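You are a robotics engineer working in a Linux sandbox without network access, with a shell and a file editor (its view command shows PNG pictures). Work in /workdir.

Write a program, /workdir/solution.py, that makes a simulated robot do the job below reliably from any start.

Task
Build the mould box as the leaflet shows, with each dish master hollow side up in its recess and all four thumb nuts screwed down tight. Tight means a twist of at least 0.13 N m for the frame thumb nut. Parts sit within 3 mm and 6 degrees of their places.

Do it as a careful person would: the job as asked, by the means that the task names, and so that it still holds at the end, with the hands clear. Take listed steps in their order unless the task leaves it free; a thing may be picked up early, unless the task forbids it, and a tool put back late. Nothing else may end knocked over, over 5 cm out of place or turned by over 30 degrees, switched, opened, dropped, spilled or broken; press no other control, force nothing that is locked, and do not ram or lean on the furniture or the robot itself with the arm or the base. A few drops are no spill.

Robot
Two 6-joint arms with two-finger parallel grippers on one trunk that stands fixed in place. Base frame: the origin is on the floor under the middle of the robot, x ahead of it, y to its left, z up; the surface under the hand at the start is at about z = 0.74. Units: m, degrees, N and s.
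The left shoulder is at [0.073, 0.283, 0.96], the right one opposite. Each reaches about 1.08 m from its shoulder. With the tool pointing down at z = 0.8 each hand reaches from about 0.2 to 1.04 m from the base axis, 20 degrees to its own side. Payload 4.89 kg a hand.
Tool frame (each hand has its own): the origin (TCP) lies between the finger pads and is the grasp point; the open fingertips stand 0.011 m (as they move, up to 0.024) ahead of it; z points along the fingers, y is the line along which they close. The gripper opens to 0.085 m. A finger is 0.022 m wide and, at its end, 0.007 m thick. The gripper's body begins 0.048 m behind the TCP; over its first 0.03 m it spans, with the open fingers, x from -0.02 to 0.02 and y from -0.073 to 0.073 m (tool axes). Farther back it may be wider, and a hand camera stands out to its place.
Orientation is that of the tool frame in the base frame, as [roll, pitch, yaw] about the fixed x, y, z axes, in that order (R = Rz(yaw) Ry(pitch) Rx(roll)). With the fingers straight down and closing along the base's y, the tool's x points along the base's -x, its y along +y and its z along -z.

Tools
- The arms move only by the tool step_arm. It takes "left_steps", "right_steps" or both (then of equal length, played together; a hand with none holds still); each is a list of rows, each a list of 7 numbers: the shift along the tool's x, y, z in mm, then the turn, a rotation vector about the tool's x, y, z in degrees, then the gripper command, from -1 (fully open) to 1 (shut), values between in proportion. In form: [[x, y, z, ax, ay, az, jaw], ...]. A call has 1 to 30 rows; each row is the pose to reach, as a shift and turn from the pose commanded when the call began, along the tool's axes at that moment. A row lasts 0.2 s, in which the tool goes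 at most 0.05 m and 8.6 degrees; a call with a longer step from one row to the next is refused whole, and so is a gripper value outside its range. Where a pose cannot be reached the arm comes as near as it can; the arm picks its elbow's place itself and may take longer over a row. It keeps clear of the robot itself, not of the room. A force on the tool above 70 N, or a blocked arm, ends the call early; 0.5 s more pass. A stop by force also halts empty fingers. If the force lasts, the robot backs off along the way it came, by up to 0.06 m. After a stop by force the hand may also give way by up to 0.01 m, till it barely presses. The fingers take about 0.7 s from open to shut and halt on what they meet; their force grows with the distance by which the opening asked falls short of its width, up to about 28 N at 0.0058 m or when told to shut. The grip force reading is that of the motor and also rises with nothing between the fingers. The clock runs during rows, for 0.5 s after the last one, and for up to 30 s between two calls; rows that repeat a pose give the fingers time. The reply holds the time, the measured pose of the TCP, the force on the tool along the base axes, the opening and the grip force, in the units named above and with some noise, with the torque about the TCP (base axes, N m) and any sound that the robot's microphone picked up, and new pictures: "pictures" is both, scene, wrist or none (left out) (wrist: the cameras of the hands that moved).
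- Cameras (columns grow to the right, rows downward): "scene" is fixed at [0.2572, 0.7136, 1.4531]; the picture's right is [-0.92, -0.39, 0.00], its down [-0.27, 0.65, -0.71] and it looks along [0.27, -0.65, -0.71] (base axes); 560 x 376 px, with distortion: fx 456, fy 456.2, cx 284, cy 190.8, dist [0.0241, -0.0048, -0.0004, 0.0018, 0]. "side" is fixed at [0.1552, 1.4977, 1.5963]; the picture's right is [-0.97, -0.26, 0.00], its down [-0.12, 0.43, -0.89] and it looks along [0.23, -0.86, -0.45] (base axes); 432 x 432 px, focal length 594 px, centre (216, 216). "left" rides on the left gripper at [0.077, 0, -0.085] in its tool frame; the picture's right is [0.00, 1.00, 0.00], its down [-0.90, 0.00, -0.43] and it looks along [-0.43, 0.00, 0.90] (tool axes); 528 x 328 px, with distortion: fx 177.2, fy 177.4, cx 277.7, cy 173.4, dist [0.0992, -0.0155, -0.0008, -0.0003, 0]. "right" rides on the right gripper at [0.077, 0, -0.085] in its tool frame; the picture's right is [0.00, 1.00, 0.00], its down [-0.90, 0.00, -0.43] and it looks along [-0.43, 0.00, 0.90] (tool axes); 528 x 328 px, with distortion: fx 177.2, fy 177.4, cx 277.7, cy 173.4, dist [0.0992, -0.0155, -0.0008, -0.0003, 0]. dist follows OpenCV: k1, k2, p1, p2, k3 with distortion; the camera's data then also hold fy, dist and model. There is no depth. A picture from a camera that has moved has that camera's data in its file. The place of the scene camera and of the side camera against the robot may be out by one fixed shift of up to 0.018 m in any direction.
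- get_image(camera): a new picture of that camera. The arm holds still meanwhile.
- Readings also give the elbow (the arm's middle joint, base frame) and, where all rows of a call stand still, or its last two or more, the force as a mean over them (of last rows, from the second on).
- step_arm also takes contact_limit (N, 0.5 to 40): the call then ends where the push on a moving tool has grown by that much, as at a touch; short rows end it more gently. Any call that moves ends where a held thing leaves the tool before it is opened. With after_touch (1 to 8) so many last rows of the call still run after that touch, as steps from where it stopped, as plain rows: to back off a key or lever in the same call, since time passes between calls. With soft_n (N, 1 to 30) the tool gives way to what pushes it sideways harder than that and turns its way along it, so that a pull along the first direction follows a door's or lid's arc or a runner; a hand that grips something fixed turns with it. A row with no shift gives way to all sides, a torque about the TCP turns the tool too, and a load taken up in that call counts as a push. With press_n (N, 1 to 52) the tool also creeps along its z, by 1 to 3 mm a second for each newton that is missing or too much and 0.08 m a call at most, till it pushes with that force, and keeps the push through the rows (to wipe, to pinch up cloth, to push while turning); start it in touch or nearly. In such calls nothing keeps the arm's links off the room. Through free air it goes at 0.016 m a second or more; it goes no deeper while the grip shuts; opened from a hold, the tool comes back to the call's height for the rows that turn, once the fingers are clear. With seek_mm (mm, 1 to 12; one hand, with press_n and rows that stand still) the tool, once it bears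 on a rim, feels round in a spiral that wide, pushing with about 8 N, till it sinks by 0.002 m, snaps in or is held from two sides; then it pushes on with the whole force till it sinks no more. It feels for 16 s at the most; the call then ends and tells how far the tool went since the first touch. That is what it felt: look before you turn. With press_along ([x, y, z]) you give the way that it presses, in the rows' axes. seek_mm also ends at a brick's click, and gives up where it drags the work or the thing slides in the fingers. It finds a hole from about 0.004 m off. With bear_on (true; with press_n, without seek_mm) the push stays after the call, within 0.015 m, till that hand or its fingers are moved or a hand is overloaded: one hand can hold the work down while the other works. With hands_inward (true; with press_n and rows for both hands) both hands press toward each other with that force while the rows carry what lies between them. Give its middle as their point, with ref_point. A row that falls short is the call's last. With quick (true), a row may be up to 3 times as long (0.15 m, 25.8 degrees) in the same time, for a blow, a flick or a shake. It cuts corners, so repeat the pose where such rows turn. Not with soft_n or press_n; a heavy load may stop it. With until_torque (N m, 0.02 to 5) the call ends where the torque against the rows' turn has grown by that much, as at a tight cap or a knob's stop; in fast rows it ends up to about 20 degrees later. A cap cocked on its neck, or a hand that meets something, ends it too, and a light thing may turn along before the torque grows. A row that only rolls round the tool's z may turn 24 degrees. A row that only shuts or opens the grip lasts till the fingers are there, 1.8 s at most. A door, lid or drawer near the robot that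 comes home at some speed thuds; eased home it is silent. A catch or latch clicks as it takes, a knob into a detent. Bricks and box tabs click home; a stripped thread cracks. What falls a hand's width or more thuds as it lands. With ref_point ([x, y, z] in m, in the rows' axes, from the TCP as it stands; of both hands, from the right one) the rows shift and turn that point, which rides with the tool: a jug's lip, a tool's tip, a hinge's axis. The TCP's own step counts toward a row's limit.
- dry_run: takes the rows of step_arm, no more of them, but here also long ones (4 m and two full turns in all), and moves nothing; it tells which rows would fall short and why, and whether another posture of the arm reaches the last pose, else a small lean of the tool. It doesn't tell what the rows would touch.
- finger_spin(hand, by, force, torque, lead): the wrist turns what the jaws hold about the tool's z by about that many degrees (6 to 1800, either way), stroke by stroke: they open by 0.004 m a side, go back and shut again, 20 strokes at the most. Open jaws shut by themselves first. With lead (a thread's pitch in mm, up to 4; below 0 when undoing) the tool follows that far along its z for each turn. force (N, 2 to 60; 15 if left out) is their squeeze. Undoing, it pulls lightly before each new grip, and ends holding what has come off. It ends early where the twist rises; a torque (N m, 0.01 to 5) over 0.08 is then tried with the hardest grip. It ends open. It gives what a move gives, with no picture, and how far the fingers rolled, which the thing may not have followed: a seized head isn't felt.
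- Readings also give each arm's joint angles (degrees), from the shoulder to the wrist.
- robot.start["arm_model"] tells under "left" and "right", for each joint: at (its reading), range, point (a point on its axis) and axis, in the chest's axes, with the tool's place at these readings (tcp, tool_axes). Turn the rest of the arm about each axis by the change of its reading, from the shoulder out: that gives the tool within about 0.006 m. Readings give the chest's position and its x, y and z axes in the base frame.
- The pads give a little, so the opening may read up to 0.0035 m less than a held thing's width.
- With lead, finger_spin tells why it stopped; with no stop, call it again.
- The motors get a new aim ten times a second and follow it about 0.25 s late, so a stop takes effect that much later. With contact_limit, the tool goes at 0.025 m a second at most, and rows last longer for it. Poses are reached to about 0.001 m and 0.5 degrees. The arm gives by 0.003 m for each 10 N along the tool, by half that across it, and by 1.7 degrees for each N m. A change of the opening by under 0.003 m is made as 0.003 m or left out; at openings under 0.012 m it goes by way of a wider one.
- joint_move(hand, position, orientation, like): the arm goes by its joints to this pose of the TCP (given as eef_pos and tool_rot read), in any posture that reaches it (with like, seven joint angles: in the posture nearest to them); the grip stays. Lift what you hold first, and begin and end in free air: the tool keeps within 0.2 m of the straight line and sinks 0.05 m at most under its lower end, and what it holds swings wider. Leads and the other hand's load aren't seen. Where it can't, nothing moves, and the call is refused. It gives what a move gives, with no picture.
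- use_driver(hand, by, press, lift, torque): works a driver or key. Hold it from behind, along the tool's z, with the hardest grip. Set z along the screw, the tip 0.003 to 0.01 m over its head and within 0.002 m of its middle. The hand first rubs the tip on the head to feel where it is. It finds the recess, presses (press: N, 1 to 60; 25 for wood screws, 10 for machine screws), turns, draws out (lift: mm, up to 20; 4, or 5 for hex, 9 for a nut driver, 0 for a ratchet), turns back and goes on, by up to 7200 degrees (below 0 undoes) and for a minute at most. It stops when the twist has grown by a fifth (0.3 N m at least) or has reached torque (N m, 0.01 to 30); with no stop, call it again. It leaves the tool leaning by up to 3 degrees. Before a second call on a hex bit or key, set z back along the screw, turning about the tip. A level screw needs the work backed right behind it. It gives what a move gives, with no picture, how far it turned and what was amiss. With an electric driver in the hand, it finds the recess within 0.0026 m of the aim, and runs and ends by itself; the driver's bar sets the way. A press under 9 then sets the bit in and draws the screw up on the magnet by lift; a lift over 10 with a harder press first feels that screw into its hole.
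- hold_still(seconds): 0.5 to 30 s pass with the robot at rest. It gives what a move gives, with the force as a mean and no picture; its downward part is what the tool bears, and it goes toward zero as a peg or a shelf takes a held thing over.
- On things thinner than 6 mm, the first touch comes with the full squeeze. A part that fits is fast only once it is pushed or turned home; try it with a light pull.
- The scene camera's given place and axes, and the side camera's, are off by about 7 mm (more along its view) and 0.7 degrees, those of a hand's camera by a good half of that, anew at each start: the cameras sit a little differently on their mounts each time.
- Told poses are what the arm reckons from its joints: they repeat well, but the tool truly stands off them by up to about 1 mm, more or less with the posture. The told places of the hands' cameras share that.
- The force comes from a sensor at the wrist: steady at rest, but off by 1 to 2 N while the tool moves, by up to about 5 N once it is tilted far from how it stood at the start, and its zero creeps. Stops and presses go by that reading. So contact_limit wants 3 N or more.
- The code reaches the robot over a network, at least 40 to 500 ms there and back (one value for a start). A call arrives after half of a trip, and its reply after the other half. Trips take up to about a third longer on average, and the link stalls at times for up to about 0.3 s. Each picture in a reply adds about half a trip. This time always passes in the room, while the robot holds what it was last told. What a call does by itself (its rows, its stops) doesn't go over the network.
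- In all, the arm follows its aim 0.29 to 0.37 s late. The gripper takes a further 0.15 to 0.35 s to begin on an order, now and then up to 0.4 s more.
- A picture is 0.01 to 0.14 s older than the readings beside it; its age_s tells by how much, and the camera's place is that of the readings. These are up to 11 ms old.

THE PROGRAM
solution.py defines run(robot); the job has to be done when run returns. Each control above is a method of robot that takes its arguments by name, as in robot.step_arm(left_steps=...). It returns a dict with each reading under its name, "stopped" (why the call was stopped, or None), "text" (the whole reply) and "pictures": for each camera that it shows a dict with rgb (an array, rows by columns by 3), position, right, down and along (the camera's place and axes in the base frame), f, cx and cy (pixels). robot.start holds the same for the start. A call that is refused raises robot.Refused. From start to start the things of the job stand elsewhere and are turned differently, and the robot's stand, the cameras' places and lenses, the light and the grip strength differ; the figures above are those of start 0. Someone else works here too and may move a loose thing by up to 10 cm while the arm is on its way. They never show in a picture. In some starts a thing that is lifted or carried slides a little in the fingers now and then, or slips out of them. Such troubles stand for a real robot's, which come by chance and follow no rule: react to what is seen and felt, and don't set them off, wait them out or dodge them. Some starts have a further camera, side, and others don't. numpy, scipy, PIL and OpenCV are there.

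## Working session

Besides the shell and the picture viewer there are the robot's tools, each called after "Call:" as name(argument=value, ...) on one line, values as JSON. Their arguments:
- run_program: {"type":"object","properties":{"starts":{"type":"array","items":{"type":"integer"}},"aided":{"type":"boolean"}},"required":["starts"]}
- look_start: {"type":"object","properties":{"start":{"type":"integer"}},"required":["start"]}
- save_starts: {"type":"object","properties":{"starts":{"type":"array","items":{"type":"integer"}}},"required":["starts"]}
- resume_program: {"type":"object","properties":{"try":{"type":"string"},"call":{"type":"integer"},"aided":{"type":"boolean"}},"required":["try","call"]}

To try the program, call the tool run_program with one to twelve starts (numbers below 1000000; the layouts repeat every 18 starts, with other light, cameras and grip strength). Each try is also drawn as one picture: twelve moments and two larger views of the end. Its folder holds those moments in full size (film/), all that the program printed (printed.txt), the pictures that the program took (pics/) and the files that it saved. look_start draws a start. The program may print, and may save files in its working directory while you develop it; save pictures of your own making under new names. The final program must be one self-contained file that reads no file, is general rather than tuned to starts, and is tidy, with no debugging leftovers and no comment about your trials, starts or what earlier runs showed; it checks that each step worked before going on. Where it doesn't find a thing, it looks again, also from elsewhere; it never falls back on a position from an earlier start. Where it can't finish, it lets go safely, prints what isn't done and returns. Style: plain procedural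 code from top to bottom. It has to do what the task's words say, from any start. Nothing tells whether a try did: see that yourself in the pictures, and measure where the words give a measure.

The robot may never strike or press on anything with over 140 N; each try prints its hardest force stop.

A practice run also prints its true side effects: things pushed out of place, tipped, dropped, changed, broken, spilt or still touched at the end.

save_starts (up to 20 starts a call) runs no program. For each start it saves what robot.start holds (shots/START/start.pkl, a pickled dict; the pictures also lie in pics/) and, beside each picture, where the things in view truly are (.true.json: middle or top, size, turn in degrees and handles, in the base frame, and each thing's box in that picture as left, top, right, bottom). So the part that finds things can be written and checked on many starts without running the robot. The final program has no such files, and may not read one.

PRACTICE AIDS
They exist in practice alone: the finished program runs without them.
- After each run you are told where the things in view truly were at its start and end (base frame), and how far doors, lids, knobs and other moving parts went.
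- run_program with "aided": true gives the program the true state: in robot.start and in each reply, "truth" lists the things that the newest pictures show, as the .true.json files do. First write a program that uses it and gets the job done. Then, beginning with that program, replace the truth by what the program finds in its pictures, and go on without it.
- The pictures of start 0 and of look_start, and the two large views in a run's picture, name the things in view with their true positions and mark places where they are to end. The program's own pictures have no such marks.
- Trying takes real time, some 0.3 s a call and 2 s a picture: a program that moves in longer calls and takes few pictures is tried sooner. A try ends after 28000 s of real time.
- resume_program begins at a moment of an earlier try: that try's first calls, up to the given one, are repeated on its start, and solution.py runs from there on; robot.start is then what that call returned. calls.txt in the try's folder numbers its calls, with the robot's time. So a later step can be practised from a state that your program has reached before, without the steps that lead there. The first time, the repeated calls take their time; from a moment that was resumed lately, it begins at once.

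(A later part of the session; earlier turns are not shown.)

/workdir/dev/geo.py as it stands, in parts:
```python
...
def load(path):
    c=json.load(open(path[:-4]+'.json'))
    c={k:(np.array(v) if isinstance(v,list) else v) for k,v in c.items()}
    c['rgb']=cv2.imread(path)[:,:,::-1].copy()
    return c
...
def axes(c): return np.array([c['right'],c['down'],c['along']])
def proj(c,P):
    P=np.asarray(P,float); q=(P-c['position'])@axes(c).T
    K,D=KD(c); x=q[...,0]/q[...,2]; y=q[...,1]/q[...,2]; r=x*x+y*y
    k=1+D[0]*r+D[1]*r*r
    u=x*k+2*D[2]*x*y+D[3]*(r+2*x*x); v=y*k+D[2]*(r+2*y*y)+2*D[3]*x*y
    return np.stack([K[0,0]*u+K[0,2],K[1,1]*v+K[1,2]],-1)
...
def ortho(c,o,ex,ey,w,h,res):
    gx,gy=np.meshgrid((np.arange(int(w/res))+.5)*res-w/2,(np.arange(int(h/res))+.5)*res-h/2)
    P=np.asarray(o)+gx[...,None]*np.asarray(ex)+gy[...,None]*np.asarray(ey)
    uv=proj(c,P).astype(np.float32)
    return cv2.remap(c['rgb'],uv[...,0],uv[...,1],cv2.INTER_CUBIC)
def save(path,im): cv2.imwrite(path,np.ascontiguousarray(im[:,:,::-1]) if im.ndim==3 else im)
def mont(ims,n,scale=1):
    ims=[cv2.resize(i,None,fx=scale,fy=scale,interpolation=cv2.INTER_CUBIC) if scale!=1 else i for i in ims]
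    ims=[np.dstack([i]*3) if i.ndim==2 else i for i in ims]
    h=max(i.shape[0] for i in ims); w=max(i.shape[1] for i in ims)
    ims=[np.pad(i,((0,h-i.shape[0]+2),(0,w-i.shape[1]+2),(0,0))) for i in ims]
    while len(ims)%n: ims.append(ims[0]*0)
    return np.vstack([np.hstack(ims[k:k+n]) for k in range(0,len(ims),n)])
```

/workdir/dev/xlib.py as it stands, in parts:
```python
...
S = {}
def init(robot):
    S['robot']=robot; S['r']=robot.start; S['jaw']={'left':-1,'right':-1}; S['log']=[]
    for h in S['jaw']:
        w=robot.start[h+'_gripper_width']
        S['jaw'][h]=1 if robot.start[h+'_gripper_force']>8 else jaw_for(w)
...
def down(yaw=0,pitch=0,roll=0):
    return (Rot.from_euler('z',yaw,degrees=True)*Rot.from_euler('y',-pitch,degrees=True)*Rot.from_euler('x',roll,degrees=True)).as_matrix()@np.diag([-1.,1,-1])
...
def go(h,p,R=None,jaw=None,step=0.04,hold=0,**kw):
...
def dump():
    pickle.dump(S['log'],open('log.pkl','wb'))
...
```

```bash
cd /workdir; python3 -c "
import sys; sys.path.insert(0,'dev')
from geo import *
L=pickle.load(open('runs/004_start4/log.pkl','rb'))
cs=[list(r['pictures'].values())[0] for t,r,_ in L]
print([(i,t[0],list(t[1]['pictures'])[0][0]) for i,t in enumerate(L)])
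g=[c['rgb'][:230,130:430] for c,t in zip(cs,L) if t[0]=='grip']
g=[(255*(i/255.)**0.6).astype(np.uint8)[::-1,::-1] for i in g]
a=ortho(cs[4],[0.617,0.016,0.771],[np.cos(np.radians(-92)),np.sin(np.radians(-92)),0],[np.sin(np.radians(-92)),-np.cos(np.radians(-92)),0],0.24,0.24,0.0004)
save('tmp/a.png',np.hstack([cv2.resize(mont(g,3),(1170,600)),a]))
"
```

```text
[(0, 'base', 'r'), (1, 'base', 'r'), (2, 'base', 'r'), (3, 'base', 'r'), (4, 'base', 'r'), (5, 'base', 'r'), (6, 'base', 'r'), (7, 'base', 'r'), (8, 'base', 'r'), (9, 'base', 'r'), (10, 'base', 'r'), (11, 'base', 'r'), (12, 'base', 'r'), (13, 'post', 'r'), (14, 'post', 'r'), (15, 'post', 'r'), (16, 'rack', 'r'), (17, 'rack', 'r'), (18, 'rack', 'r'), (19, 'rack', 'r'), (20, 'base', 'l'), (21, 'base', 'l'), (22, 'base', 'l'), (23, 'base', 'l'), (24, 'base', 'l'), (25, 'base', 'l'), (26, 'base', 'l'), (27, 'base', 'l'), (28, 'base', 'l'), (29, 'base', 'l'), (30, 'dish', 'l'), (31, 'dish', 'l'), (32, 'dish', 'l'), (33, 'dish', 'l'), (34, 'dish', 'l'), (35, 'dish', 'l'), (36, 'dish', 'l'), (37, 'dish', 'l'), (38, 'frame', 'l'), (39, 'frame', 'l'), (40, 'frame', 'l'), (41, 'grip', 'r'), (42, 'own', 'l'), (43, 'grip', 'r'), (44, 'own', 'l'), (45, 'grip', 'r'), (46, 'own', 'l'), (47, 'grip', 'r'), (48, 'own', 'l'), (49, 'grip', 'r')]
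```

View /workdir/tmp/a.png

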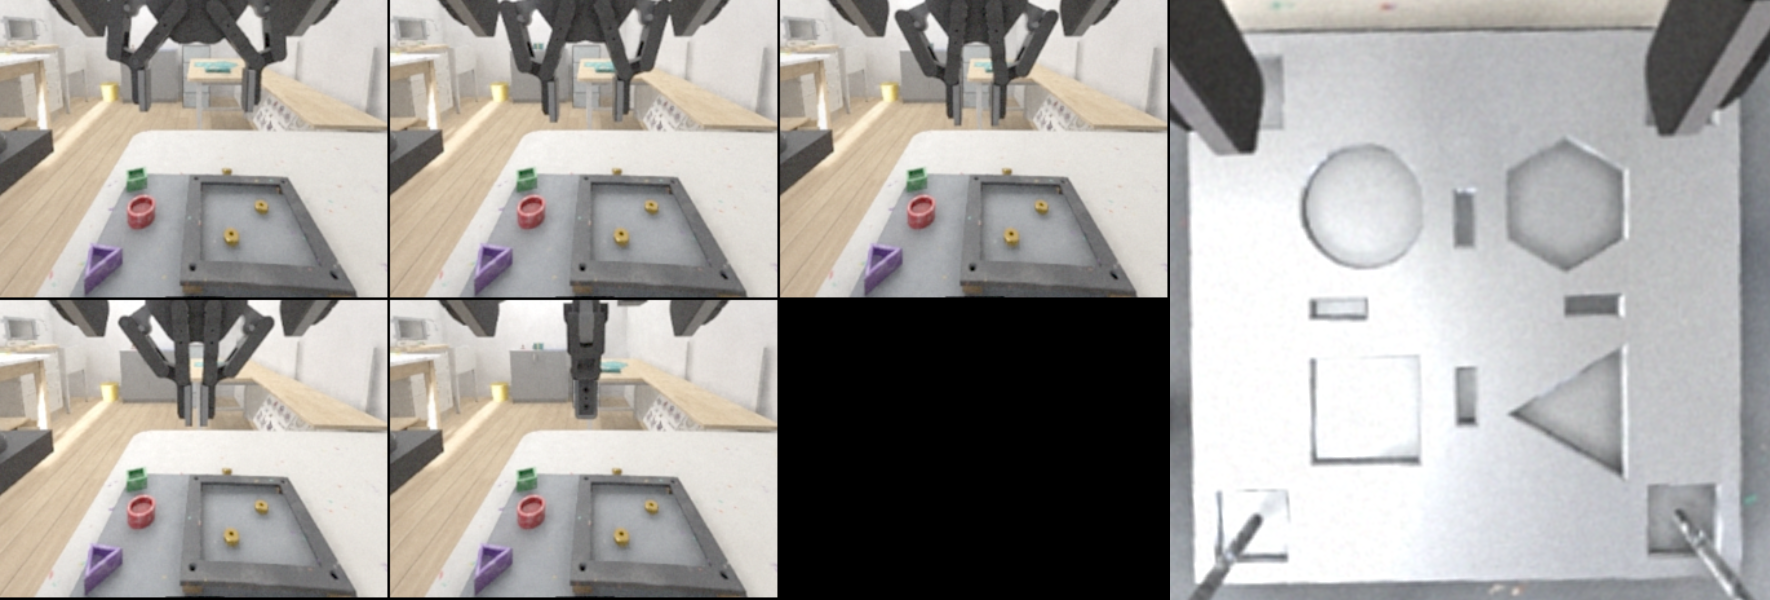

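```bash
cd /workdir; cat > dev/meas.py <<'E'
import sys; sys.path.insert(0,'/workdir/dev')
from geo import *
from scipy.optimize import least_squares
from scipy.spatial import ConvexHull
from scipy import ndimage as ndi
np.set_printoptions(precision=2,suppress=True,linewidth=200)
def getlog(run):
    L=pickle.load(open(f'/workdir/runs/{run}/log.pkl','rb')); out=[]
    for t,r,rd in L:
        k=list(r['pictures'])[0]; c=dict(r['pictures'][k]); c['hand']=k; c['tag']=t; c['rd']=rd; c['truth']=r.get('truth'); out.append(c)
    return out
def fixcam(c,d):
    A=axes(c); u,_,vt=np.linalg.svd(A); A=u@vt
    c=dict(c); c['position']=c['position']+A.T@(d[:3]/1000)
    A=Rot.from_rotvec(d[3:],degrees=True).as_matrix().T@A
    c['right'],c['down'],c['along']=A; return c
def ngon(n,ap,cx=0,cy=0,ph=0):
    a=np.radians(ph)+2*np.pi*(np.arange(n)+.5)/n; r=ap/np.cos(np.pi/n)
    return np.c_[cx+r*np.cos(a),cy+r*np.sin(a)]
def rect(hx,hy,cx=0,cy=0): return np.array([[hx,hy],[-hx,hy],[-hx,-hy],[hx,-hy]])+[cx,cy]
def loop(poly,z,k):
    A=np.c_[poly,np.full(len(poly),z)]; B=np.roll(A,-1,0)
    return seg(A,B,k)
def seg(A,B,k):
    A=np.atleast_2d(A).astype(float);B=np.atleast_2d(B).astype(float)
    t=(np.arange(k)+1)/(k+1)
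    P=(A[:,None]+(B-A)[:,None]*t[None,:,None]).reshape(-1,3); T=np.repeat((B-A)/np.linalg.norm(B-A,axis=1)[:,None],k,0)
    return np.c_[P,T]
def X(p,E):
    R=Rot.from_euler('xyz',p[3:6],degrees=True).as_matrix()
    return (E[:,:3]@R.T+p[:3])/1000, E[:,3:6]@R.T
def gmask(c):
    g=cv2.GaussianBlur(c['rgb'].max(2),(0,0),1)<75; g[:195]=0
    lab,n=ndi.label(g); m=np.isin(lab,np.setdiff1d(lab[-1],[0]))
    return cv2.dilate(m.astype(np.uint8),np.ones((17,17)))>0
def match(c,P,T,rng):
    uv=proj(c,P); t=proj(c,P+T*1e-4)-uv; t/=np.linalg.norm(t,axis=1)[:,None]; n=t[:,::-1]*[1,-1]
    s=np.arange(-rng-1,rng+1.01,0.25); im=c['rgb'].astype(np.float32); pr=0
    for k in (-1.2,0,1.2):
        q=(uv[:,None]+n[:,None]*s[None,:,None]+t[:,None]*k).astype(np.float32)
        pr=pr+cv2.remap(im,q[...,0],q[...,1],cv2.INTER_CUBIC)/3
    g=np.linalg.norm(ndi.gaussian_filter1d(pr,2,axis=1,order=1),axis=2)*4
    pk=(g[:,1:-1]>g[:,:-2])&(g[:,1:-1]>=g[:,2:])&(abs(s[1:-1])<=rng)
    sc=np.where(pk,np.sqrt(g[:,1:-1])*np.exp(-(s[1:-1]/rng)**2),0); j=sc.argmax(1)+1; i=np.arange(len(j))
    a,b,d=g[i,j-1],g[i,j],g[i,j+1]; off=s[j]+0.125*(a-d)/np.minimum(a-2*b+d,-1e-6)
    H,W=im.shape[:2]; ui=np.clip(uv.round().astype(int),0,[W-1,H-1])
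    if 'm' not in c: c['m']=gmask(c)
    ok=(sc.max(1)>0)&(b>3)&(uv[:,0]>5)&(uv[:,0]<W-5)&(uv[:,1]>5)&(uv[:,1]<H-5)&~c['m'][ui[:,1],ui[:,0]]
    return uv+n*off[:,None],n,ok*np.minimum(1,b/15)
def facing(c,P,E,R):
    v=c['position']-P; return (np.einsum('ij,ij->i',v,E[:,6:9]@R.T)/np.linalg.norm(v,axis=1)>0.02)
def N(E,n):
    if isinstance(n,str):
        o=np.c_[E[:,4],-E[:,3],0*E[:,0]]; n=o if n=='out' else -o
    return np.c_[E,np.broadcast_to(n,(len(E),3))]
UP=[0,0,1]
def draw(c,P,scale=3,crop=True,col=(255,0,0),im=None):
    uv=proj(c,P); im=cv2.resize(c['rgb'],None,fx=scale,fy=scale,interpolation=cv2.INTER_CUBIC) if im is None else im
    q=(uv+.5)*scale-.5
    for u,v in q:
        if abs(u)<5000 and abs(v)<5000: cv2.circle(im,(int(u*16),int(v*16)),14,col,-1,cv2.LINE_AA,4)
    if crop:
        a=np.maximum(q.min(0)-25,0).astype(int); b=(q.max(0)+25).astype(int); im=im[a[1]:b[1],a[0]:b[0]]
    return im
def adjust(views,model,par,pose,cal,fpar,fpose,fcal,rngs=(5,3,2,1.5,1.2,1.2),perview=0):
    hands=list(cal) if fcal else []
    def unpack(x):
        p=dict(par); p.update(zip(fpar,x)); k=len(fpar); ps=pose.copy(); ps[fpose]=x[k:k+len(fpose)]; k+=len(fpose); cl=dict(cal)
        for h in hands: cl[h]=x[k:k+6]; k+=6
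        return p,ps,cl
    x=np.r_[[par[k] for k in fpar],pose[fpose],np.ravel([cal[h] for h in hands])]; x0=x.copy()
    for v in views: v.setdefault('m',gmask(v))
    for rng in rngs:
        p,ps,cl=unpack(x); E=model(p); P,T=X(ps,E); R=Rot.from_euler('xyz',ps[3:6],degrees=True).as_matrix(); M=[]
        for v in views:
            c=fixcam(v,cl[v['hand']]); q,n,w=match(c,P,T,rng); M.append((q,n,w*facing(c,P,E,R)))
        def res(x,split=False):
            p,ps,cl=unpack(x); P,T=X(ps,model(p))
            r=[(np.einsum('ij,ij->i',proj(fixcam(v,cl[v['hand']]),P)-q,n)*np.sqrt(w))[w>0] for v,(q,n,w) in zip(views,M)]
            return r if split else np.concatenate(r+[(x-x0)*0.02])
        x=least_squares(res,x,loss='cauchy',f_scale=rng/3,max_nfev=8).x
    print('rms',np.array([np.sqrt(np.mean(r**2)) for r in res(x,True)]))
    return unpack(x)
def basemodel(p):
    E=[N(loop(rect(p['H'],p['H']),0,40),UP)]
    def pit(poly,d,k): E.append(N(loop(poly,0,k),UP)); E.append(N(loop(poly,-d,k),'in'))
    pit(ngon(32,p['rr'],-p['rx'],p['ry']),p['d'],1); pit(ngon(6,p['hr'],p['hx'],p['hy']),p['d'],5)
    pit(ngon(4,p['sr'],-p['sx'],-p['sy']),p['d'],8); pit(ngon(3,p['tr'],p['tx'],-p['ty']),p['d'],10)
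    for s in (1,-1):
        pit(rect(p['al'],p['aw'],s*p['ax'],0),p['ds'],3); pit(rect(p['bw'],p['bl'],0,s*p['by']),p['ds'],3)
        for t in (1,-1): pit(ngon(4,p['pr'],s*p['px'],t*p['px']),p['dp'],5)
    return np.vstack(E)
BP=dict(H=108,rr=24.4,rx=40,ry=40,hr=23.5,hx=40,hy=40,sr=21.5,sx=40,sy=40,tr=15.5,tx=47,ty=40,d=4,al=11.5,aw=4,ax=50,bw=4,bl=11.5,by=35,ds=5,pr=14,px=85,dp=4)
E
cat > tmp/m1.py <<'E'
import sys; sys.path.insert(0,'dev')
from meas import *
V=getlog('004_start4'); vs=[v for v in V if v['tag']=='base']
pose=np.array([617,16,771,0,0,-92.]); cal={'left':np.zeros(6),'right':np.zeros(6)}
p,pose,cal=adjust(vs,basemodel,BP,pose,cal,[],[0,1,2,3,4,5],True,rngs=(9,7,5,3,2))
print(pose,cal)
p,pose,cal=adjust(vs,basemodel,BP,pose,cal,[k for k in BP if k!='H'],[0,1,2,3,4,5],True,rngs=(2,1.5,1.2,1.2))
print(pose,cal,{k:round(float(v),2) for k,v in p.items()})
pickle.dump((p,pose,cal),open('tmp/cal4.pkl','wb'))
P,T=X(pose,basemodel(p))
save('tmp/a.png',mont([draw(fixcam(V[i],cal[V[i]['hand']]),P,3) for i in (10,25)],2))
E
time python3 tmp/m1.py
```

```text
rms [0.54 0.66 0.56 0.57 0.6  0.58 0.53 0.59 0.59 0.61 0.83 0.84 0.93 0.61 0.69 0.61 0.6  0.66 0.61 0.62 0.68 0.66 0.72]
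[616.89  17.23 769.89   0.21  -0.11 -91.44] {'left': array([ 4.15, -7.21,  7.61,  0.02,  0.07, -0.87]), 'right': array([-0.47,  3.93,  4.79,  0.37, -0.04, -0.03])}
rms [0.37 0.47 0.33 0.36 0.4  0.37 0.32 0.39 0.38 0.42 0.49 0.55 0.42 0.42 0.45 0.39 0.38 0.41 0.35 0.37 0.37 0.48 0.46]
[617.2   17.06 769.39   0.03  -0.02 -91.43] {'left': array([ 4.21, -7.18,  8.1 ,  0.04,  0.05, -0.88]), 'right': array([-0.45,  4.35,  5.42,  0.47, -0.05, -0.02])} {'H': 108.0, 'rr': 24.12, 'rx': 40.19, 'ry': 39.29, 'hr': 22.97, 'hx': 39.56, 'hy': 39.49, 'sr': 21.87, 'sx': 39.89, 'sy': 40.06, 'tr': 15.13, 'tx': 46.26, 'ty': 42.01, 'd': 0.21, 'al': 11.03, 'aw': 4.12, 'ax': 49.87, 'bw': 3.92, 'bl': 11.33, 'by': 35.07, 'ds': 1.78, 'pr': 14.12, 'px': 84.73, 'dp': 1.7}
real	0m10.929s
user	0m15.336s
sys	0m0.451s
```

View /workdir/tmp/a.png

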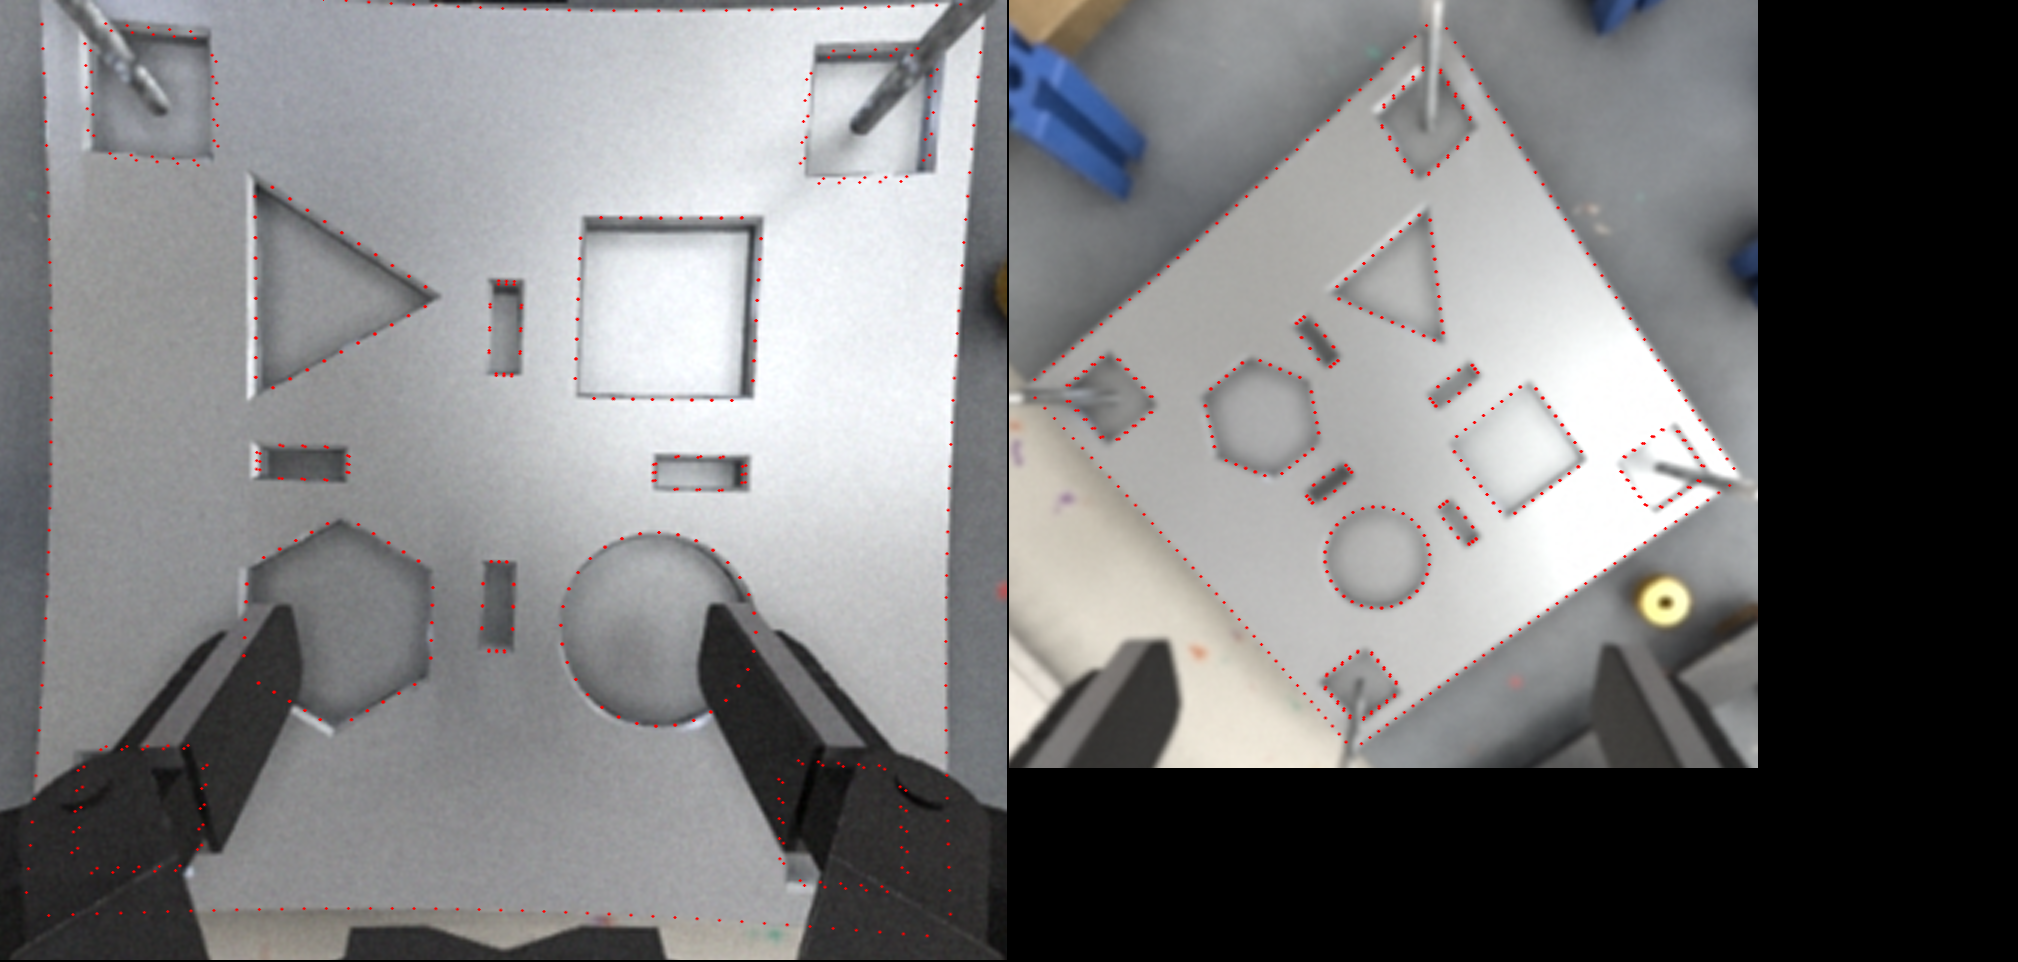

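```bash
cd /workdir; mkdir -p src; cat > src/10_geometry.py <<'E'
# ---------------------------------------------------------------- poses (4 x 4 matrices, millimetres, degrees)

def unit(v):
    v = np.asarray(v, float)
    return v / np.maximum(np.linalg.norm(v, axis=-1, keepdims=True), 1e-12)


def make_pose(place=(0, 0, 0), axes=None):
    pose = np.eye(4)
    pose[:3, 3] = place
    if axes is not None:
        pose[:3, :3] = axes
    return pose


def spin(vector):
    return Rotation.from_rotvec(vector, degrees=True).as_matrix()


def spin_of(axes):
    return Rotation.from_matrix(axes[:3, :3]).as_rotvec(degrees=True)


def flat(x=0, y=0, z=0, yaw=0):
    return make_pose((x, y, z), spin((0, 0, yaw)))


def inverse(pose):
    return make_pose(-pose[:3, :3].T @ pose[:3, 3], pose[:3, :3].T)


def carry(pose, points):
    return np.asarray(points, float) @ pose[:3, :3].T + pose[:3, 3]


def nudged(pose, change):
    """Shifts a pose and turns it about its own origin, both along the room's axes."""
    return make_pose(pose[:3, 3] + change[:3], spin(change[3:]) @ pose[:3, :3])


def shifted(pose, shift):
    return make_pose(pose[:3, 3] + shift, pose[:3, :3])


def raised(pose, height):
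    return shifted(pose, (0, 0, height))


def difference(pose, other):
    """The change that takes other to pose."""
    return np.r_[pose[:3, 3] - other[:3, 3], spin_of(pose[:3, :3] @ other[:3, :3].T)]


def yaw_of(pose):
    return np.degrees(np.arctan2(pose[1, 0] - pose[0, 1], pose[0, 0] + pose[1, 1]))


def tilt_of(pose):
    return np.degrees(np.arccos(np.clip(pose[2, 2], -1, 1)))


def wrap(angle, period=360):
    return (angle + period / 2) % period - period / 2


# ---------------------------------------------------------------- shapes
# An edge row holds a point, the edge's direction, the normals of its two faces, and 1 where it is only an outline.

def polygon(sides, inradius, x=0, y=0):
    angle = 2 * np.pi * (np.arange(sides) + 0.5) / sides
    return np.c_[np.cos(angle), np.sin(angle)] * inradius / np.cos(np.pi / sides) + (x, y)


def oblong(half_x, half_y, x=0, y=0):
    return np.array([[1, 1], [-1, 1], [-1, -1], [1, -1]]) * (half_x, half_y) + (x, y)


def at_height(outline, z):
    return np.c_[outline, np.full(len(outline), float(z))]


def edge(start, end, normal, other_normal, pitch, outline_only=0):
    count = max(1, int(round(np.linalg.norm(end - start) / pitch)))
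    points = start + (end - start) * ((np.arange(count) + 0.5) / count)[:, None]
    return np.c_[points, np.tile(np.r_[unit(end - start), normal, other_normal, outline_only], (count, 1))]


def side_normals(outline):
    along = unit(np.roll(outline, -1, 0) - outline)
    return np.c_[along[:, 1], -along[:, 0], np.zeros(len(outline))]


def ring(outline, z, normals, other_normals, pitch):
    corners = at_height(outline, z)
    normals, other_normals = np.broadcast_to(normals, corners.shape), np.broadcast_to(other_normals, corners.shape)
    return np.vstack([edge(a, b, n, m, pitch) for a, b, n, m in zip(corners, np.roll(corners, -1, 0), normals, other_normals)])


def prism_edges(outline, low, high, pitch):
    out, smooth = side_normals(outline), int(len(outline) >= 24)
    uprights = [edge(a, b, n, m, pitch, smooth)
                for a, b, n, m in zip(at_height(outline, low), at_height(outline, high), out, np.roll(out, 1, 0))]
    return np.vstack([ring(outline, high, UP, out, pitch), ring(outline, low, -UP, out, pitch)] + uprights)


def pit_edges(outline, top, depth, pitch):
    inward = -side_normals(outline)
    return np.vstack([ring(outline, top, UP, UP, pitch), ring(outline, top - depth, inward, inward, pitch)])


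def moved_edges(pose, edges):
    turned = [edges[:, k:k + 3] @ pose[:3, :3].T for k in (3, 6, 9)]
    return np.column_stack([carry(pose, edges[:, :3])] + turned + [edges[:, 12]])


def solid(corners):
    """A convex body, as its bounding planes."""
    planes = ConvexHull(corners).equations
    return planes[np.unique(planes.round(4), axis=0, return_index=True)[1]]


def prism_solid(outline, low, high):
    return solid(np.vstack([at_height(outline, low), at_height(outline, high)]))


def moved_solids(pose, solids, grow=0.0):
    back = inverse(pose)
    return [planes @ back - (0, 0, 0, grow) for planes in solids]


def hidden(points, eye, solids):
    """Which of the points lie behind one of the solids, as seen from the eye."""
    covered, sight = np.zeros(len(points), bool), eye - points
    for planes in solids:
        gap, rate = points @ planes[:, :3].T + planes[:, 3], sight @ planes[:, :3].T
        meet = -gap / np.where(abs(rate) < 1e-9, 1e-9, rate)
        enter = np.where(rate < -1e-9, meet, 0).max(1).clip(0)
        leave = np.where(rate >= -1e-9, meet, 1).min(1).clip(None, 1)
        covered |= enter < leave
    return covered


def clearance(points, solids):
    """How far the nearest of the points stays outside the solids; below zero it is inside."""
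    if not len(points) or not solids:
        return 99.0
    return min((points @ planes[:, :3].T + planes[:, 3]).max(1).min() for planes in solids)
E
cat > dev/head.py <<'E'
import cv2
import numpy as np
from scipy import ndimage
from scipy.spatial import ConvexHull, cKDTree
from scipy.spatial.transform import Rotation
UP=np.array([0,0,1.])
E
cat > tmp/m2.py <<'E'
import sys; sys.path.insert(0,'dev')
from meas import *
V=getlog('004_start4'); p,pose,cal=pickle.load(open('tmp/cal4.pkl','rb'))
ims=[]
for i in (41,43,45,47,49):
    c=fixcam(V[i],cal['right']); rd=V[i]['rd']
    R=Rot.from_euler('xyz',rd['left_tool_rot'],degrees=True).as_matrix(); o=np.array(rd['left_eef_pos'])
    if i<49: im=ortho(c,o+R@[-0.011,0.035,-0.03],R[:,1],R[:,2],0.09,0.12,0.00025); x0=-10
    else: im=ortho(c,o+R@[0,-0.01,-0.03],R[:,0],R[:,2],0.09,0.12,0.00025); x0=-45
    im=(255*(im/255.)**0.6).astype(np.uint8)
    for k in range(-80,90,10):
        u=int((k-x0)*4); v=int((k+90)*4)
        if 0<=u<360: im[:,u]=im[:,u]*0.6+np.array([100,0,0]); cv2.putText(im,str(k),(u+1,475),0,0.35,(0,0,255))
        if 0<=v<480: im[v]=im[v]*0.6+np.array([100,0,0]); cv2.putText(im,str(k),(335,v-1),0,0.35,(0,0,255))
    ims.append(im)
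save('tmp/a.png',mont(ims,5))
E
python3 tmp/m2.py
```

```text
(no output)
```

View /workdir/tmp/a.png

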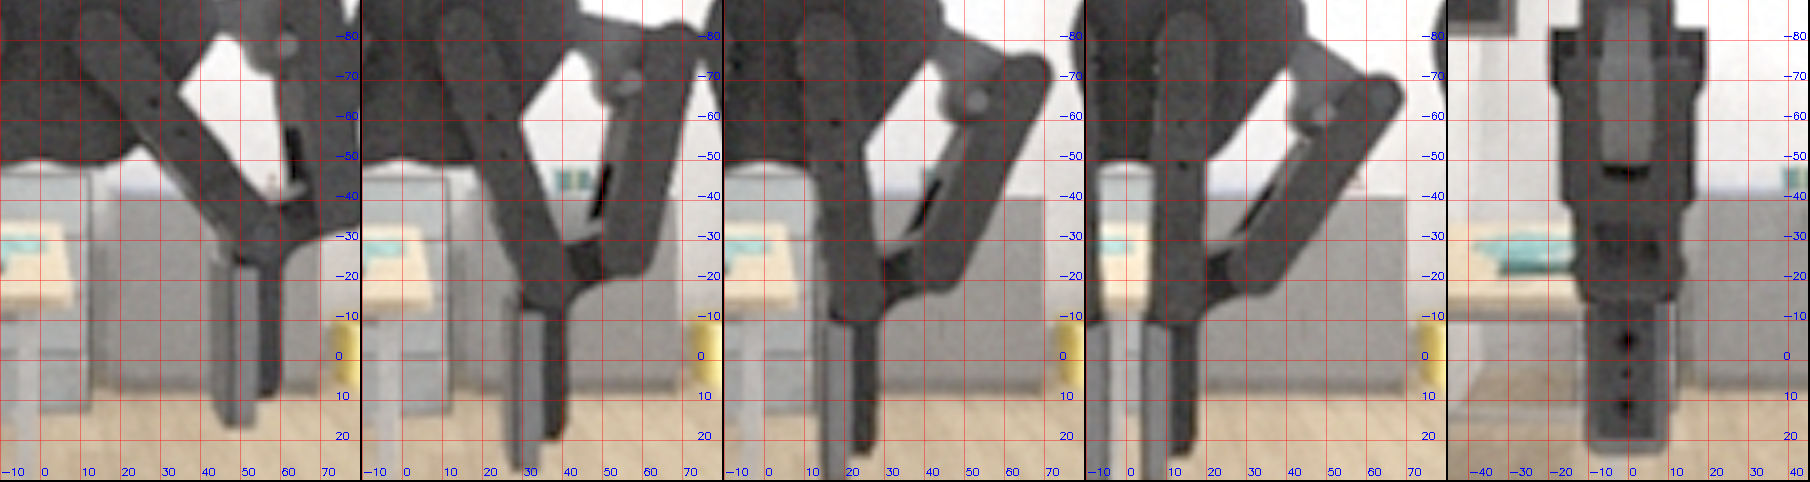

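```bash
cd /workdir; cat > tmp/m3.py <<'E'
import sys; sys.path.insert(0,'dev')
from meas import *
for run in ['004_start4']:
  V=getlog(run)
  for h in ('left','right'):
    D=[]
    for v in V:
        if v['hand']!=h: continue
        rd=v['rd']; R=Rot.from_euler('xyz',rd[h+'_tool_rot'],degrees=True).as_matrix()
        D.append(np.r_[R.T@(v['position']-rd[h+'_eef_pos'])*1000,Rot.from_matrix(R.T@axes(v).T).as_euler('xyz',degrees=True)])
    D=np.array(D); print(h,D.mean(0),D.std(0))
    print(D[:6])
print(V[0]['rd'].keys())
E
python3 tmp/m3.py; head -c 1500 runs/004_start4/calls.txt
```

```text
left [ 76.64   0.06 -83.79 -25.47   0.09  89.97] [0.31 0.17 0.2  0.09 0.06 0.04]
[[ 76.61   0.33 -83.86 -25.5    0.12  89.93]
 [ 76.85   0.09 -83.53 -25.41   0.11  89.95]
 [ 76.96   0.1  -84.05 -25.35   0.03  89.92]
 [ 76.65  -0.04 -83.8  -25.35  -0.04  89.94]
 [ 76.23   0.19 -83.95 -25.44   0.15  89.98]
 [ 76.48   0.16 -83.86 -25.61   0.09  89.97]]
right [ 76.77   0.22 -84.63 -25.49   0.09  89.96] [0.21 0.32 0.18 0.1  0.06 0.04]
[[ 76.83   0.1  -84.68 -25.49   0.16  89.91]
 [ 76.74   0.03 -84.5  -25.41   0.17  89.96]
 [ 77.14   0.16 -84.51 -25.41   0.09  89.94]
 [ 77.21   0.4  -84.72 -25.36  -0.05  89.94]
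 [ 76.58   0.58 -84.69 -25.47   0.1   89.92]
 [ 76.47   0.19 -84.74 -25.56   0.1   89.96]]
dict_keys(['stopped', 't', 'left_eef_pos', 'left_tool_rot', 'left_ft_force', 'left_torque', 'left_gripper_width', 'left_gripper_force', 'left_joint angles', 'left_elbow', 'right_eef_pos', 'right_tool_rot', 'right_ft_force', 'right_torque', 'right_gripper_width', 'right_gripper_force', 'right_joint angles', 'right_elbow', "right joints allow a turn about the tool's z of", 'chest position', 'chest axes'])
1 2.0 s step_arm
2 3.8 s step_arm
3 5.3 s step_arm
4 5.5 s get_image
5 7.1 s step_arm
6 7.3 s get_image
7 9.7 s step_arm
8 9.9 s get_image
9 11.9 s step_arm
10 12.1 s get_image
11 15.5 s step_arm
12 15.7 s get_image
13 18.1 s step_arm
14 18.2 s get_image
15 20.5 s step_arm
16 20.6 s get_image
17 24.1 s step_arm
18 24.2 s get_image
19 26.1 s step_arm
20 26.2 s get_image
21 28.1 s step_arm
22 28.2 s get_image
23 29.5 s step_arm
24 31.3 s step_arm
25 31.4 s get_image
26 32.9 s step_arm
27 33.0 s get_image
28 34.7 s step_arm
29 34.8 s get_image
30 36.5 s step_arm
31 38.7 s step_arm
32 38.8 s get_image
33 41.1 s step_arm
34 41.2 s get_image
35 43.3 s step_arm
36 43.4 s get_image
37 45.6 s step_arm
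38 45.8 s get_image
39 47.8 s step_arm
40 48.0 s get_image
41 50.2 s step_arm
42 50.3 s get_image
43 53.8 s step_arm
44 53.9 s get_image
45 57.2 s step_arm
46 60.5 s step_arm
47 62.1 s step_arm
48 62.3 s get_image
49 63.9 s step_arm
50 64.0 s get_image
51 66.5 s step_arm
52 66.6 s get_image
53 68.9 s step_arm
54 69.0 s get_image
55 72.5 s step_arm
56 72.6 s get_image
57 75.1 s step_arm
58 75.2 s get_image
59 77.5 s step_arm
60 77.6 s get_image
61 81.1 s step_arm
62 81.2 s get_image
63 83.1 s step_arm
64 83.2 s get_image
65 85.1 s step_arm
66 85.2 s get_image
67 86.5 s step_arm
68 88.5 s step_arm
69 88.6 s get_image
70 90.4 s step_arm
71 90.6 s get_image
72 92.6 s step_arm
73 92.8 s get_image
74 94.6 s step_arm
75 94.8 s get_image
76 96.6 s step_arm
77 96.8 s get_image
78 98.6 s step_arm
```

```bash
cd /workdir; cat > tmp/m3.py <<'E'
import sys; sys.path.insert(0,'dev')
from meas import *
V=getlog('004_start4')
def tool(v):
    h=v['hand']; rd=v['rd']; return np.array(rd[h+'_eef_pos'])*1000,Rot.from_euler('xyz',rd[h+'_tool_rot'],degrees=True).as_matrix()
M0=Rot.from_euler('xyz',[-25.5,0,90],degrees=True).as_matrix()
for h in ('left','right'):
    vs=[v for v in V if v['hand']==h]
    def res(x):
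        out=[]
        for v in vs:
            p,R=tool(v); Rc=Rot.from_rotvec(x[:3],degrees=True).as_matrix()@R@Rot.from_rotvec(x[3:6],degrees=True).as_matrix()@M0
            out.append(np.r_[p+R@x[6:9]+x[9:12]-v['position']*1000,Rot.from_matrix(Rc@axes(v)).as_rotvec(degrees=True)])
        return np.ravel(out)
    r=least_squares(res,np.zeros(12)); print(h,r.x.round(3),r.fun.reshape(-1,6).std(0).round(3))
p,pose,cal=pickle.load(open('tmp/cal4.pkl','rb'))
def outer(p): return N(loop(rect(108,108),0,60),UP)
vs=[v for v in V if v['tag']=='base']
print(adjust(vs,outer,p,pose,cal,[],[0,1,2,3,4,5],True,rngs=(2,1.5))[1:])
ws=[]
for v in vs:
    w=dict(v); q,R=tool(v); w['position']=(q+R@[77,0,-84.5])/1000; w['right'],w['down'],w['along']=(R@M0).T; ws.append(w)
print(adjust(ws,outer,p,pose,cal,[],[0,1,2,3,4,5],True,rngs=(2,1.5))[1:])
E
python3 tmp/m3.py
```

```text
left [  0.13   0.04  -0.01  -0.     0.02  -0.02  76.89  -0.02 -84.74   0.13   0.14  -1.01] [0.18 0.16 0.19 0.03 0.03 0.04]
right [  0.14   0.04   0.04  -0.     0.01   0.01  76.88   0.01 -84.81   0.14   0.37  -0.15] [0.19 0.18 0.16 0.03 0.04 0.03]
rms [0.3  0.38 0.34 0.28 0.23 0.26 0.28 0.32 0.33 0.3  0.27 0.36 0.35 0.39 0.25 0.29 0.29 0.2  0.28 0.23 0.22 0.36 0.5 ]
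(array([617.21,  16.79, 769.8 ,   0.03,   0.14, -91.57]), {'left': array([ 4.83, -7.27,  7.78,  0.02, -0.09, -0.76]), 'right': array([-0.5 ,  4.26,  4.97,  0.45, -0.07,  0.12])})
rms [0.28 0.27 0.32 0.31 0.24 0.25 0.29 0.33 0.28 0.43 0.29 0.2  0.34 0.44 0.36 0.3  0.33 0.27 0.28 0.23 0.26 0.26 0.37]
(array([617.25,  15.95, 770.68,   0.11,   0.08, -91.53]), {'left': array([ 4.11, -7.16,  7.69,  0.02,  0.05, -0.8 ]), 'right': array([-0.66,  4.29,  3.86,  0.38, -0.  ,  0.07])})
```

```bash
cd /workdir; cat dev/xlib.py > solution.py; cat >> solution.py <<'E'
def run(robot):
    init(robot); h='left'
    go(h,[0.5,0.5,0.85],down(),jaw=1,hold=3)
    pc,Rc=np.array([0.5,0.5,0.85]),down()
    def show(tag):
        p,R=pose(h); r=S['r']; print(tag.ljust(22),((p-pc)*1000).round(1),Rot.from_matrix(R@Rc.T).as_rotvec(degrees=True).round(1),r[h+'_ft_force'],r['t'],r['stopped'] or '')
    def mv(d,rv=(0,0,0),n=1,hold=0,**kw):
        nonlocal pc,Rc
        dd=Rc.T@np.array(d,float); r2=Rc.T@np.array(rv,float)
        rows=[list(map(float,np.r_[dd*k/n,r2*k/n,1])) for k in range(1,n+1)]; rows+=[rows[-1]]*hold
        S['r']=robot.step_arm(left_steps=rows,**kw); pc=pc+np.array(d)/1000; Rc=Rot.from_rotvec(rv,degrees=True).as_matrix()@Rc
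        show(f'{d} {rv if any(rv) else ""}')
    show('0')
    for k in range(3): S['r']=robot.hold_still(seconds=0.5); show('still')
    mv([0,0,0])
    for k in range(3): mv([0,0,-20]); mv([0,0,20])
    for k in range(4): mv([0.3,0,0])
    for k in range(4): mv([0,1,0])
    for k in range(4): mv([0,0,-3])
    for k in range(3): mv([0,0,0],(0,0,0.4))
    mv([40,0,0]); mv([-40,0,0]); mv([40,0,0],n=4); mv([-40,0,0],n=4,hold=2)
    mv([0,0,-60],n=2)
    mv([0,0,-20],n=10,contact_limit=4); print(S['r']['text'][-400:])
    S['r']=robot.hold_still(seconds=0.5); show('still')
    mv([0,0,0],hold=2)
    mv([0,0,-1],hold=2); mv([0,0,-1],hold=2); mv([0,0,10],hold=2)
    mv([0,0,-14],n=30,contact_limit=3)
    mv([0,0,0],hold=5,press_n=10); print({k:v for k,v in S['r'].items() if 'left' not in k and 'right' not in k and k!='text'})
    mv([0,0,0],hold=2)
    mv([0,0,10],hold=2)
    mv([0,0,-20],n=4,contact_limit=5)
    mv([0,0,10],hold=2)
E
```

```text
(no output)
```

Call:
run_program(starts=[4], aided=true)

```text
start 4: the program ran to its end; ended at 57 s after 43 calls; force stops 0; side effects: none; picture: runs/005_start4/film.png
truly, at the start (base frame, m): mould box base middle [0.617, 0.016, 0.792], turned -92.0 degrees; round dish master middle [0.458, 0.301, 0.761], turned -92.0 degrees; hexagonal dish master middle [0.425, 0.129, 0.761], turned -26.0 degrees; square dish master middle [0.427, 0.386, 0.761], turned -162.0 degrees; triangular dish master middle [0.423, 0.211, 0.761], turned 78.0 degrees; orange divider middle [0.427, -0.264, 0.773], turned -92.0 degrees; teal divider middle [0.479, -0.265, 0.773], turned -92.0 degrees; grooved corner post middle [0.447, 0.066, 0.776], turned -92.0 degrees; grooved corner post middle [0.636, -0.146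, 0.776], turned -67.0 degrees; grooved corner post middle [0.397, 0.021, 0.776], turned -129.0 degrees; grooved corner post middle [0.439, -0.059, 0.776], turned -14.0 degrees; wall panel middle [0.531, -0.266, 0.775], turned -92.0 degrees; wall panel middle [0.583, -0.268, 0.775], turned -92.0 degrees; wall panel middle [0.635, -0.269, 0.775], turned -92.0 degrees; wall panel middle [0.687, -0.271, 0.775], turned -92.0 degrees; top frame middle [0.633, 0.286, 0.765], turned -92.0 degrees
truly, at the end (base frame, m): mould box base middle [0.617, 0.016, 0.792], turned -92.0 degrees; round dish master middle [0.458, 0.301, 0.761], turned -92.0 degrees; hexagonal dish master middle [0.425, 0.129, 0.761], turned -26.0 degrees; square dish master middle [0.427, 0.386, 0.761], turned -162.0 degrees; triangular dish master middle [0.423, 0.211, 0.761], turned 78.0 degrees; orange divider middle [0.427, -0.264, 0.773], turned -92.0 degrees; teal divider middle [0.479, -0.265, 0.773], turned -92.0 degrees; grooved corner post middle [0.447, 0.066, 0.776], turned -92.0 degrees; grooved corner post middle [0.636, -0.146, 0.776], turned -67.0 degrees; grooved corner post middle [0.397, 0.021, 0.776], turned -129.0 degrees; grooved corner post middle [0.439, -0.059, 0.776], turned -14.0 degrees; wall panel middle [0.531, -0.266, 0.775], turned -92.0 degrees; wall panel middle [0.583, -0.268, 0.775], turned -92.0 degrees; wall panel middle [0.635, -0.269, 0.775], turned -92.0 degrees; wall panel middle [0.687, -0.271, 0.775], turned -92.0 degrees; top frame middle [0.633, 0.286, 0.765], turned -92.0 degrees
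29, 0.761], 'size': [0.044, 0.051, 0.024], 'yaw': -26.0, 'tilt': 0, 'foot_top_z': [0.749, 0.773]}, {'name': 'square dish master', 'centre': [0.427, 0.386, 0.761], 'size': [0.04, 0.04, 0.024], 'yaw': -162.0, 'tilt': 0, 'foot_top_z': [0.749, 0.773]}, {'name': 'triangular dish master', 'centre': [0.423, 0.211, 0.761], 'size': [0.042, 0.048, 0.024], 'yaw': 78.0, 'tilt': 0, 'foot_top_z': [0.749, 0.773]}, {'name': 'orange divider', 'centre': [0.427, -0.264, 0.773], 'size': [0.16, 0.006, 0.046], 'yaw': -92.0, 'tilt': 0, 'foot_top_z': [0.75, 0.796]}, {'name': 'teal divider', 'centre': [0.479, -0.265, 0.773], 'size': [0.16, 0.006, 0.046], 'yaw': -92.0, 'tilt': 0, 'foot_top_z': [0.75, 0.796]}, {'name': 'grooved corner post', 'centre': [0.447, 0.066, 0.776], 'size': [0.026, 0.026, 0.054], 'yaw': -92.0, 'tilt': 0, 'foot_top_z': [0.749, 0.803]}, {'name': 'grooved corner post', 'centre': [0.636, -0.146, 0.776], 'size': [0.026, 0.026, 0.054], 'yaw': -67.0, 'tilt': 0, 'foot_top_z': [0.749, 0.803]}, {'name': 'grooved corner post', 'centre': [0.397, 0.021, 0.776], 'size': [0.026, 0.026, 0.054], 'yaw': -129.0, 'tilt': 0, 'foot_top_z': [0.749, 0.803]}, {'name': 'grooved corner post', 'centre': [0.439, -0.059, 0.776], 'size': [0.026, 0.026, 0.054], 'yaw': -14.0, 'tilt': 0, 'foot_top_z': [0.749, 0.803]}, {'name': 'wall panel', 'centre': [0.531, -0.266, 0.775], 'size': [0.153, 0.006, 0.05], 'yaw': -92.0, 'tilt': 0, 'foot_top_z': [0.75, 0.8]}, {'name': 'wall panel', 'centre': [0.583, -0.268, 0.775], 'size': [0.153, 0.006, 0.05], 'yaw': -92.0, 'tilt': 0, 'foot_top_z': [0.75, 0.8]}, {'name': 'wall panel', 'centre': [0.635, -0.269, 0.775], 'size': [0.153, 0.006, 0.05], 'yaw': -92.0, 'tilt': 0, 'foot_top_z': [0.75, 0.8]}, {'name': 'wall panel', 'centre': [0.687, -0.271, 0.775], 'size': [0.153, 0.006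, 0.05], 'yaw': -92.0, 'tilt': 0, 'foot_top_z': [0.75, 0.8]}, {'name': 'top frame', 'centre': [0.633, 0.286, 0.765], 'size': [0.2, 0.2, 0.008], 'yaw': -92.0, 'tilt': 0, 'foot_top_z': [0.761, 0.769]}], 'pictures': {}}
[0, 0, 0]              [ 0.1 -0.4 12. ] [0.1 0.  0.2] [-2.2, -0.7, 11.2] 52.8 
[0, 0, 10]             [ 0.2 -0.3  7.9] [-0.   0.1  0.2] [-0.2, 0.0, -0.2] 54.2 
[0, 0, -20]            [-0.1 -0.3 22. ] [-0.   0.1  0.1] [0.1, -0.1, 1.1] 55.6 stopped in row 4 (left hand): the force on the tool changed by as much as was asked; the commanded pose now lies on the row's line, as far along as the tool got
[0, 0, 10]             [ 0.1 -0.4 22.3] [-0.   0.1  0.1] [-0.2, 0.0, -0.3] 57.0
```

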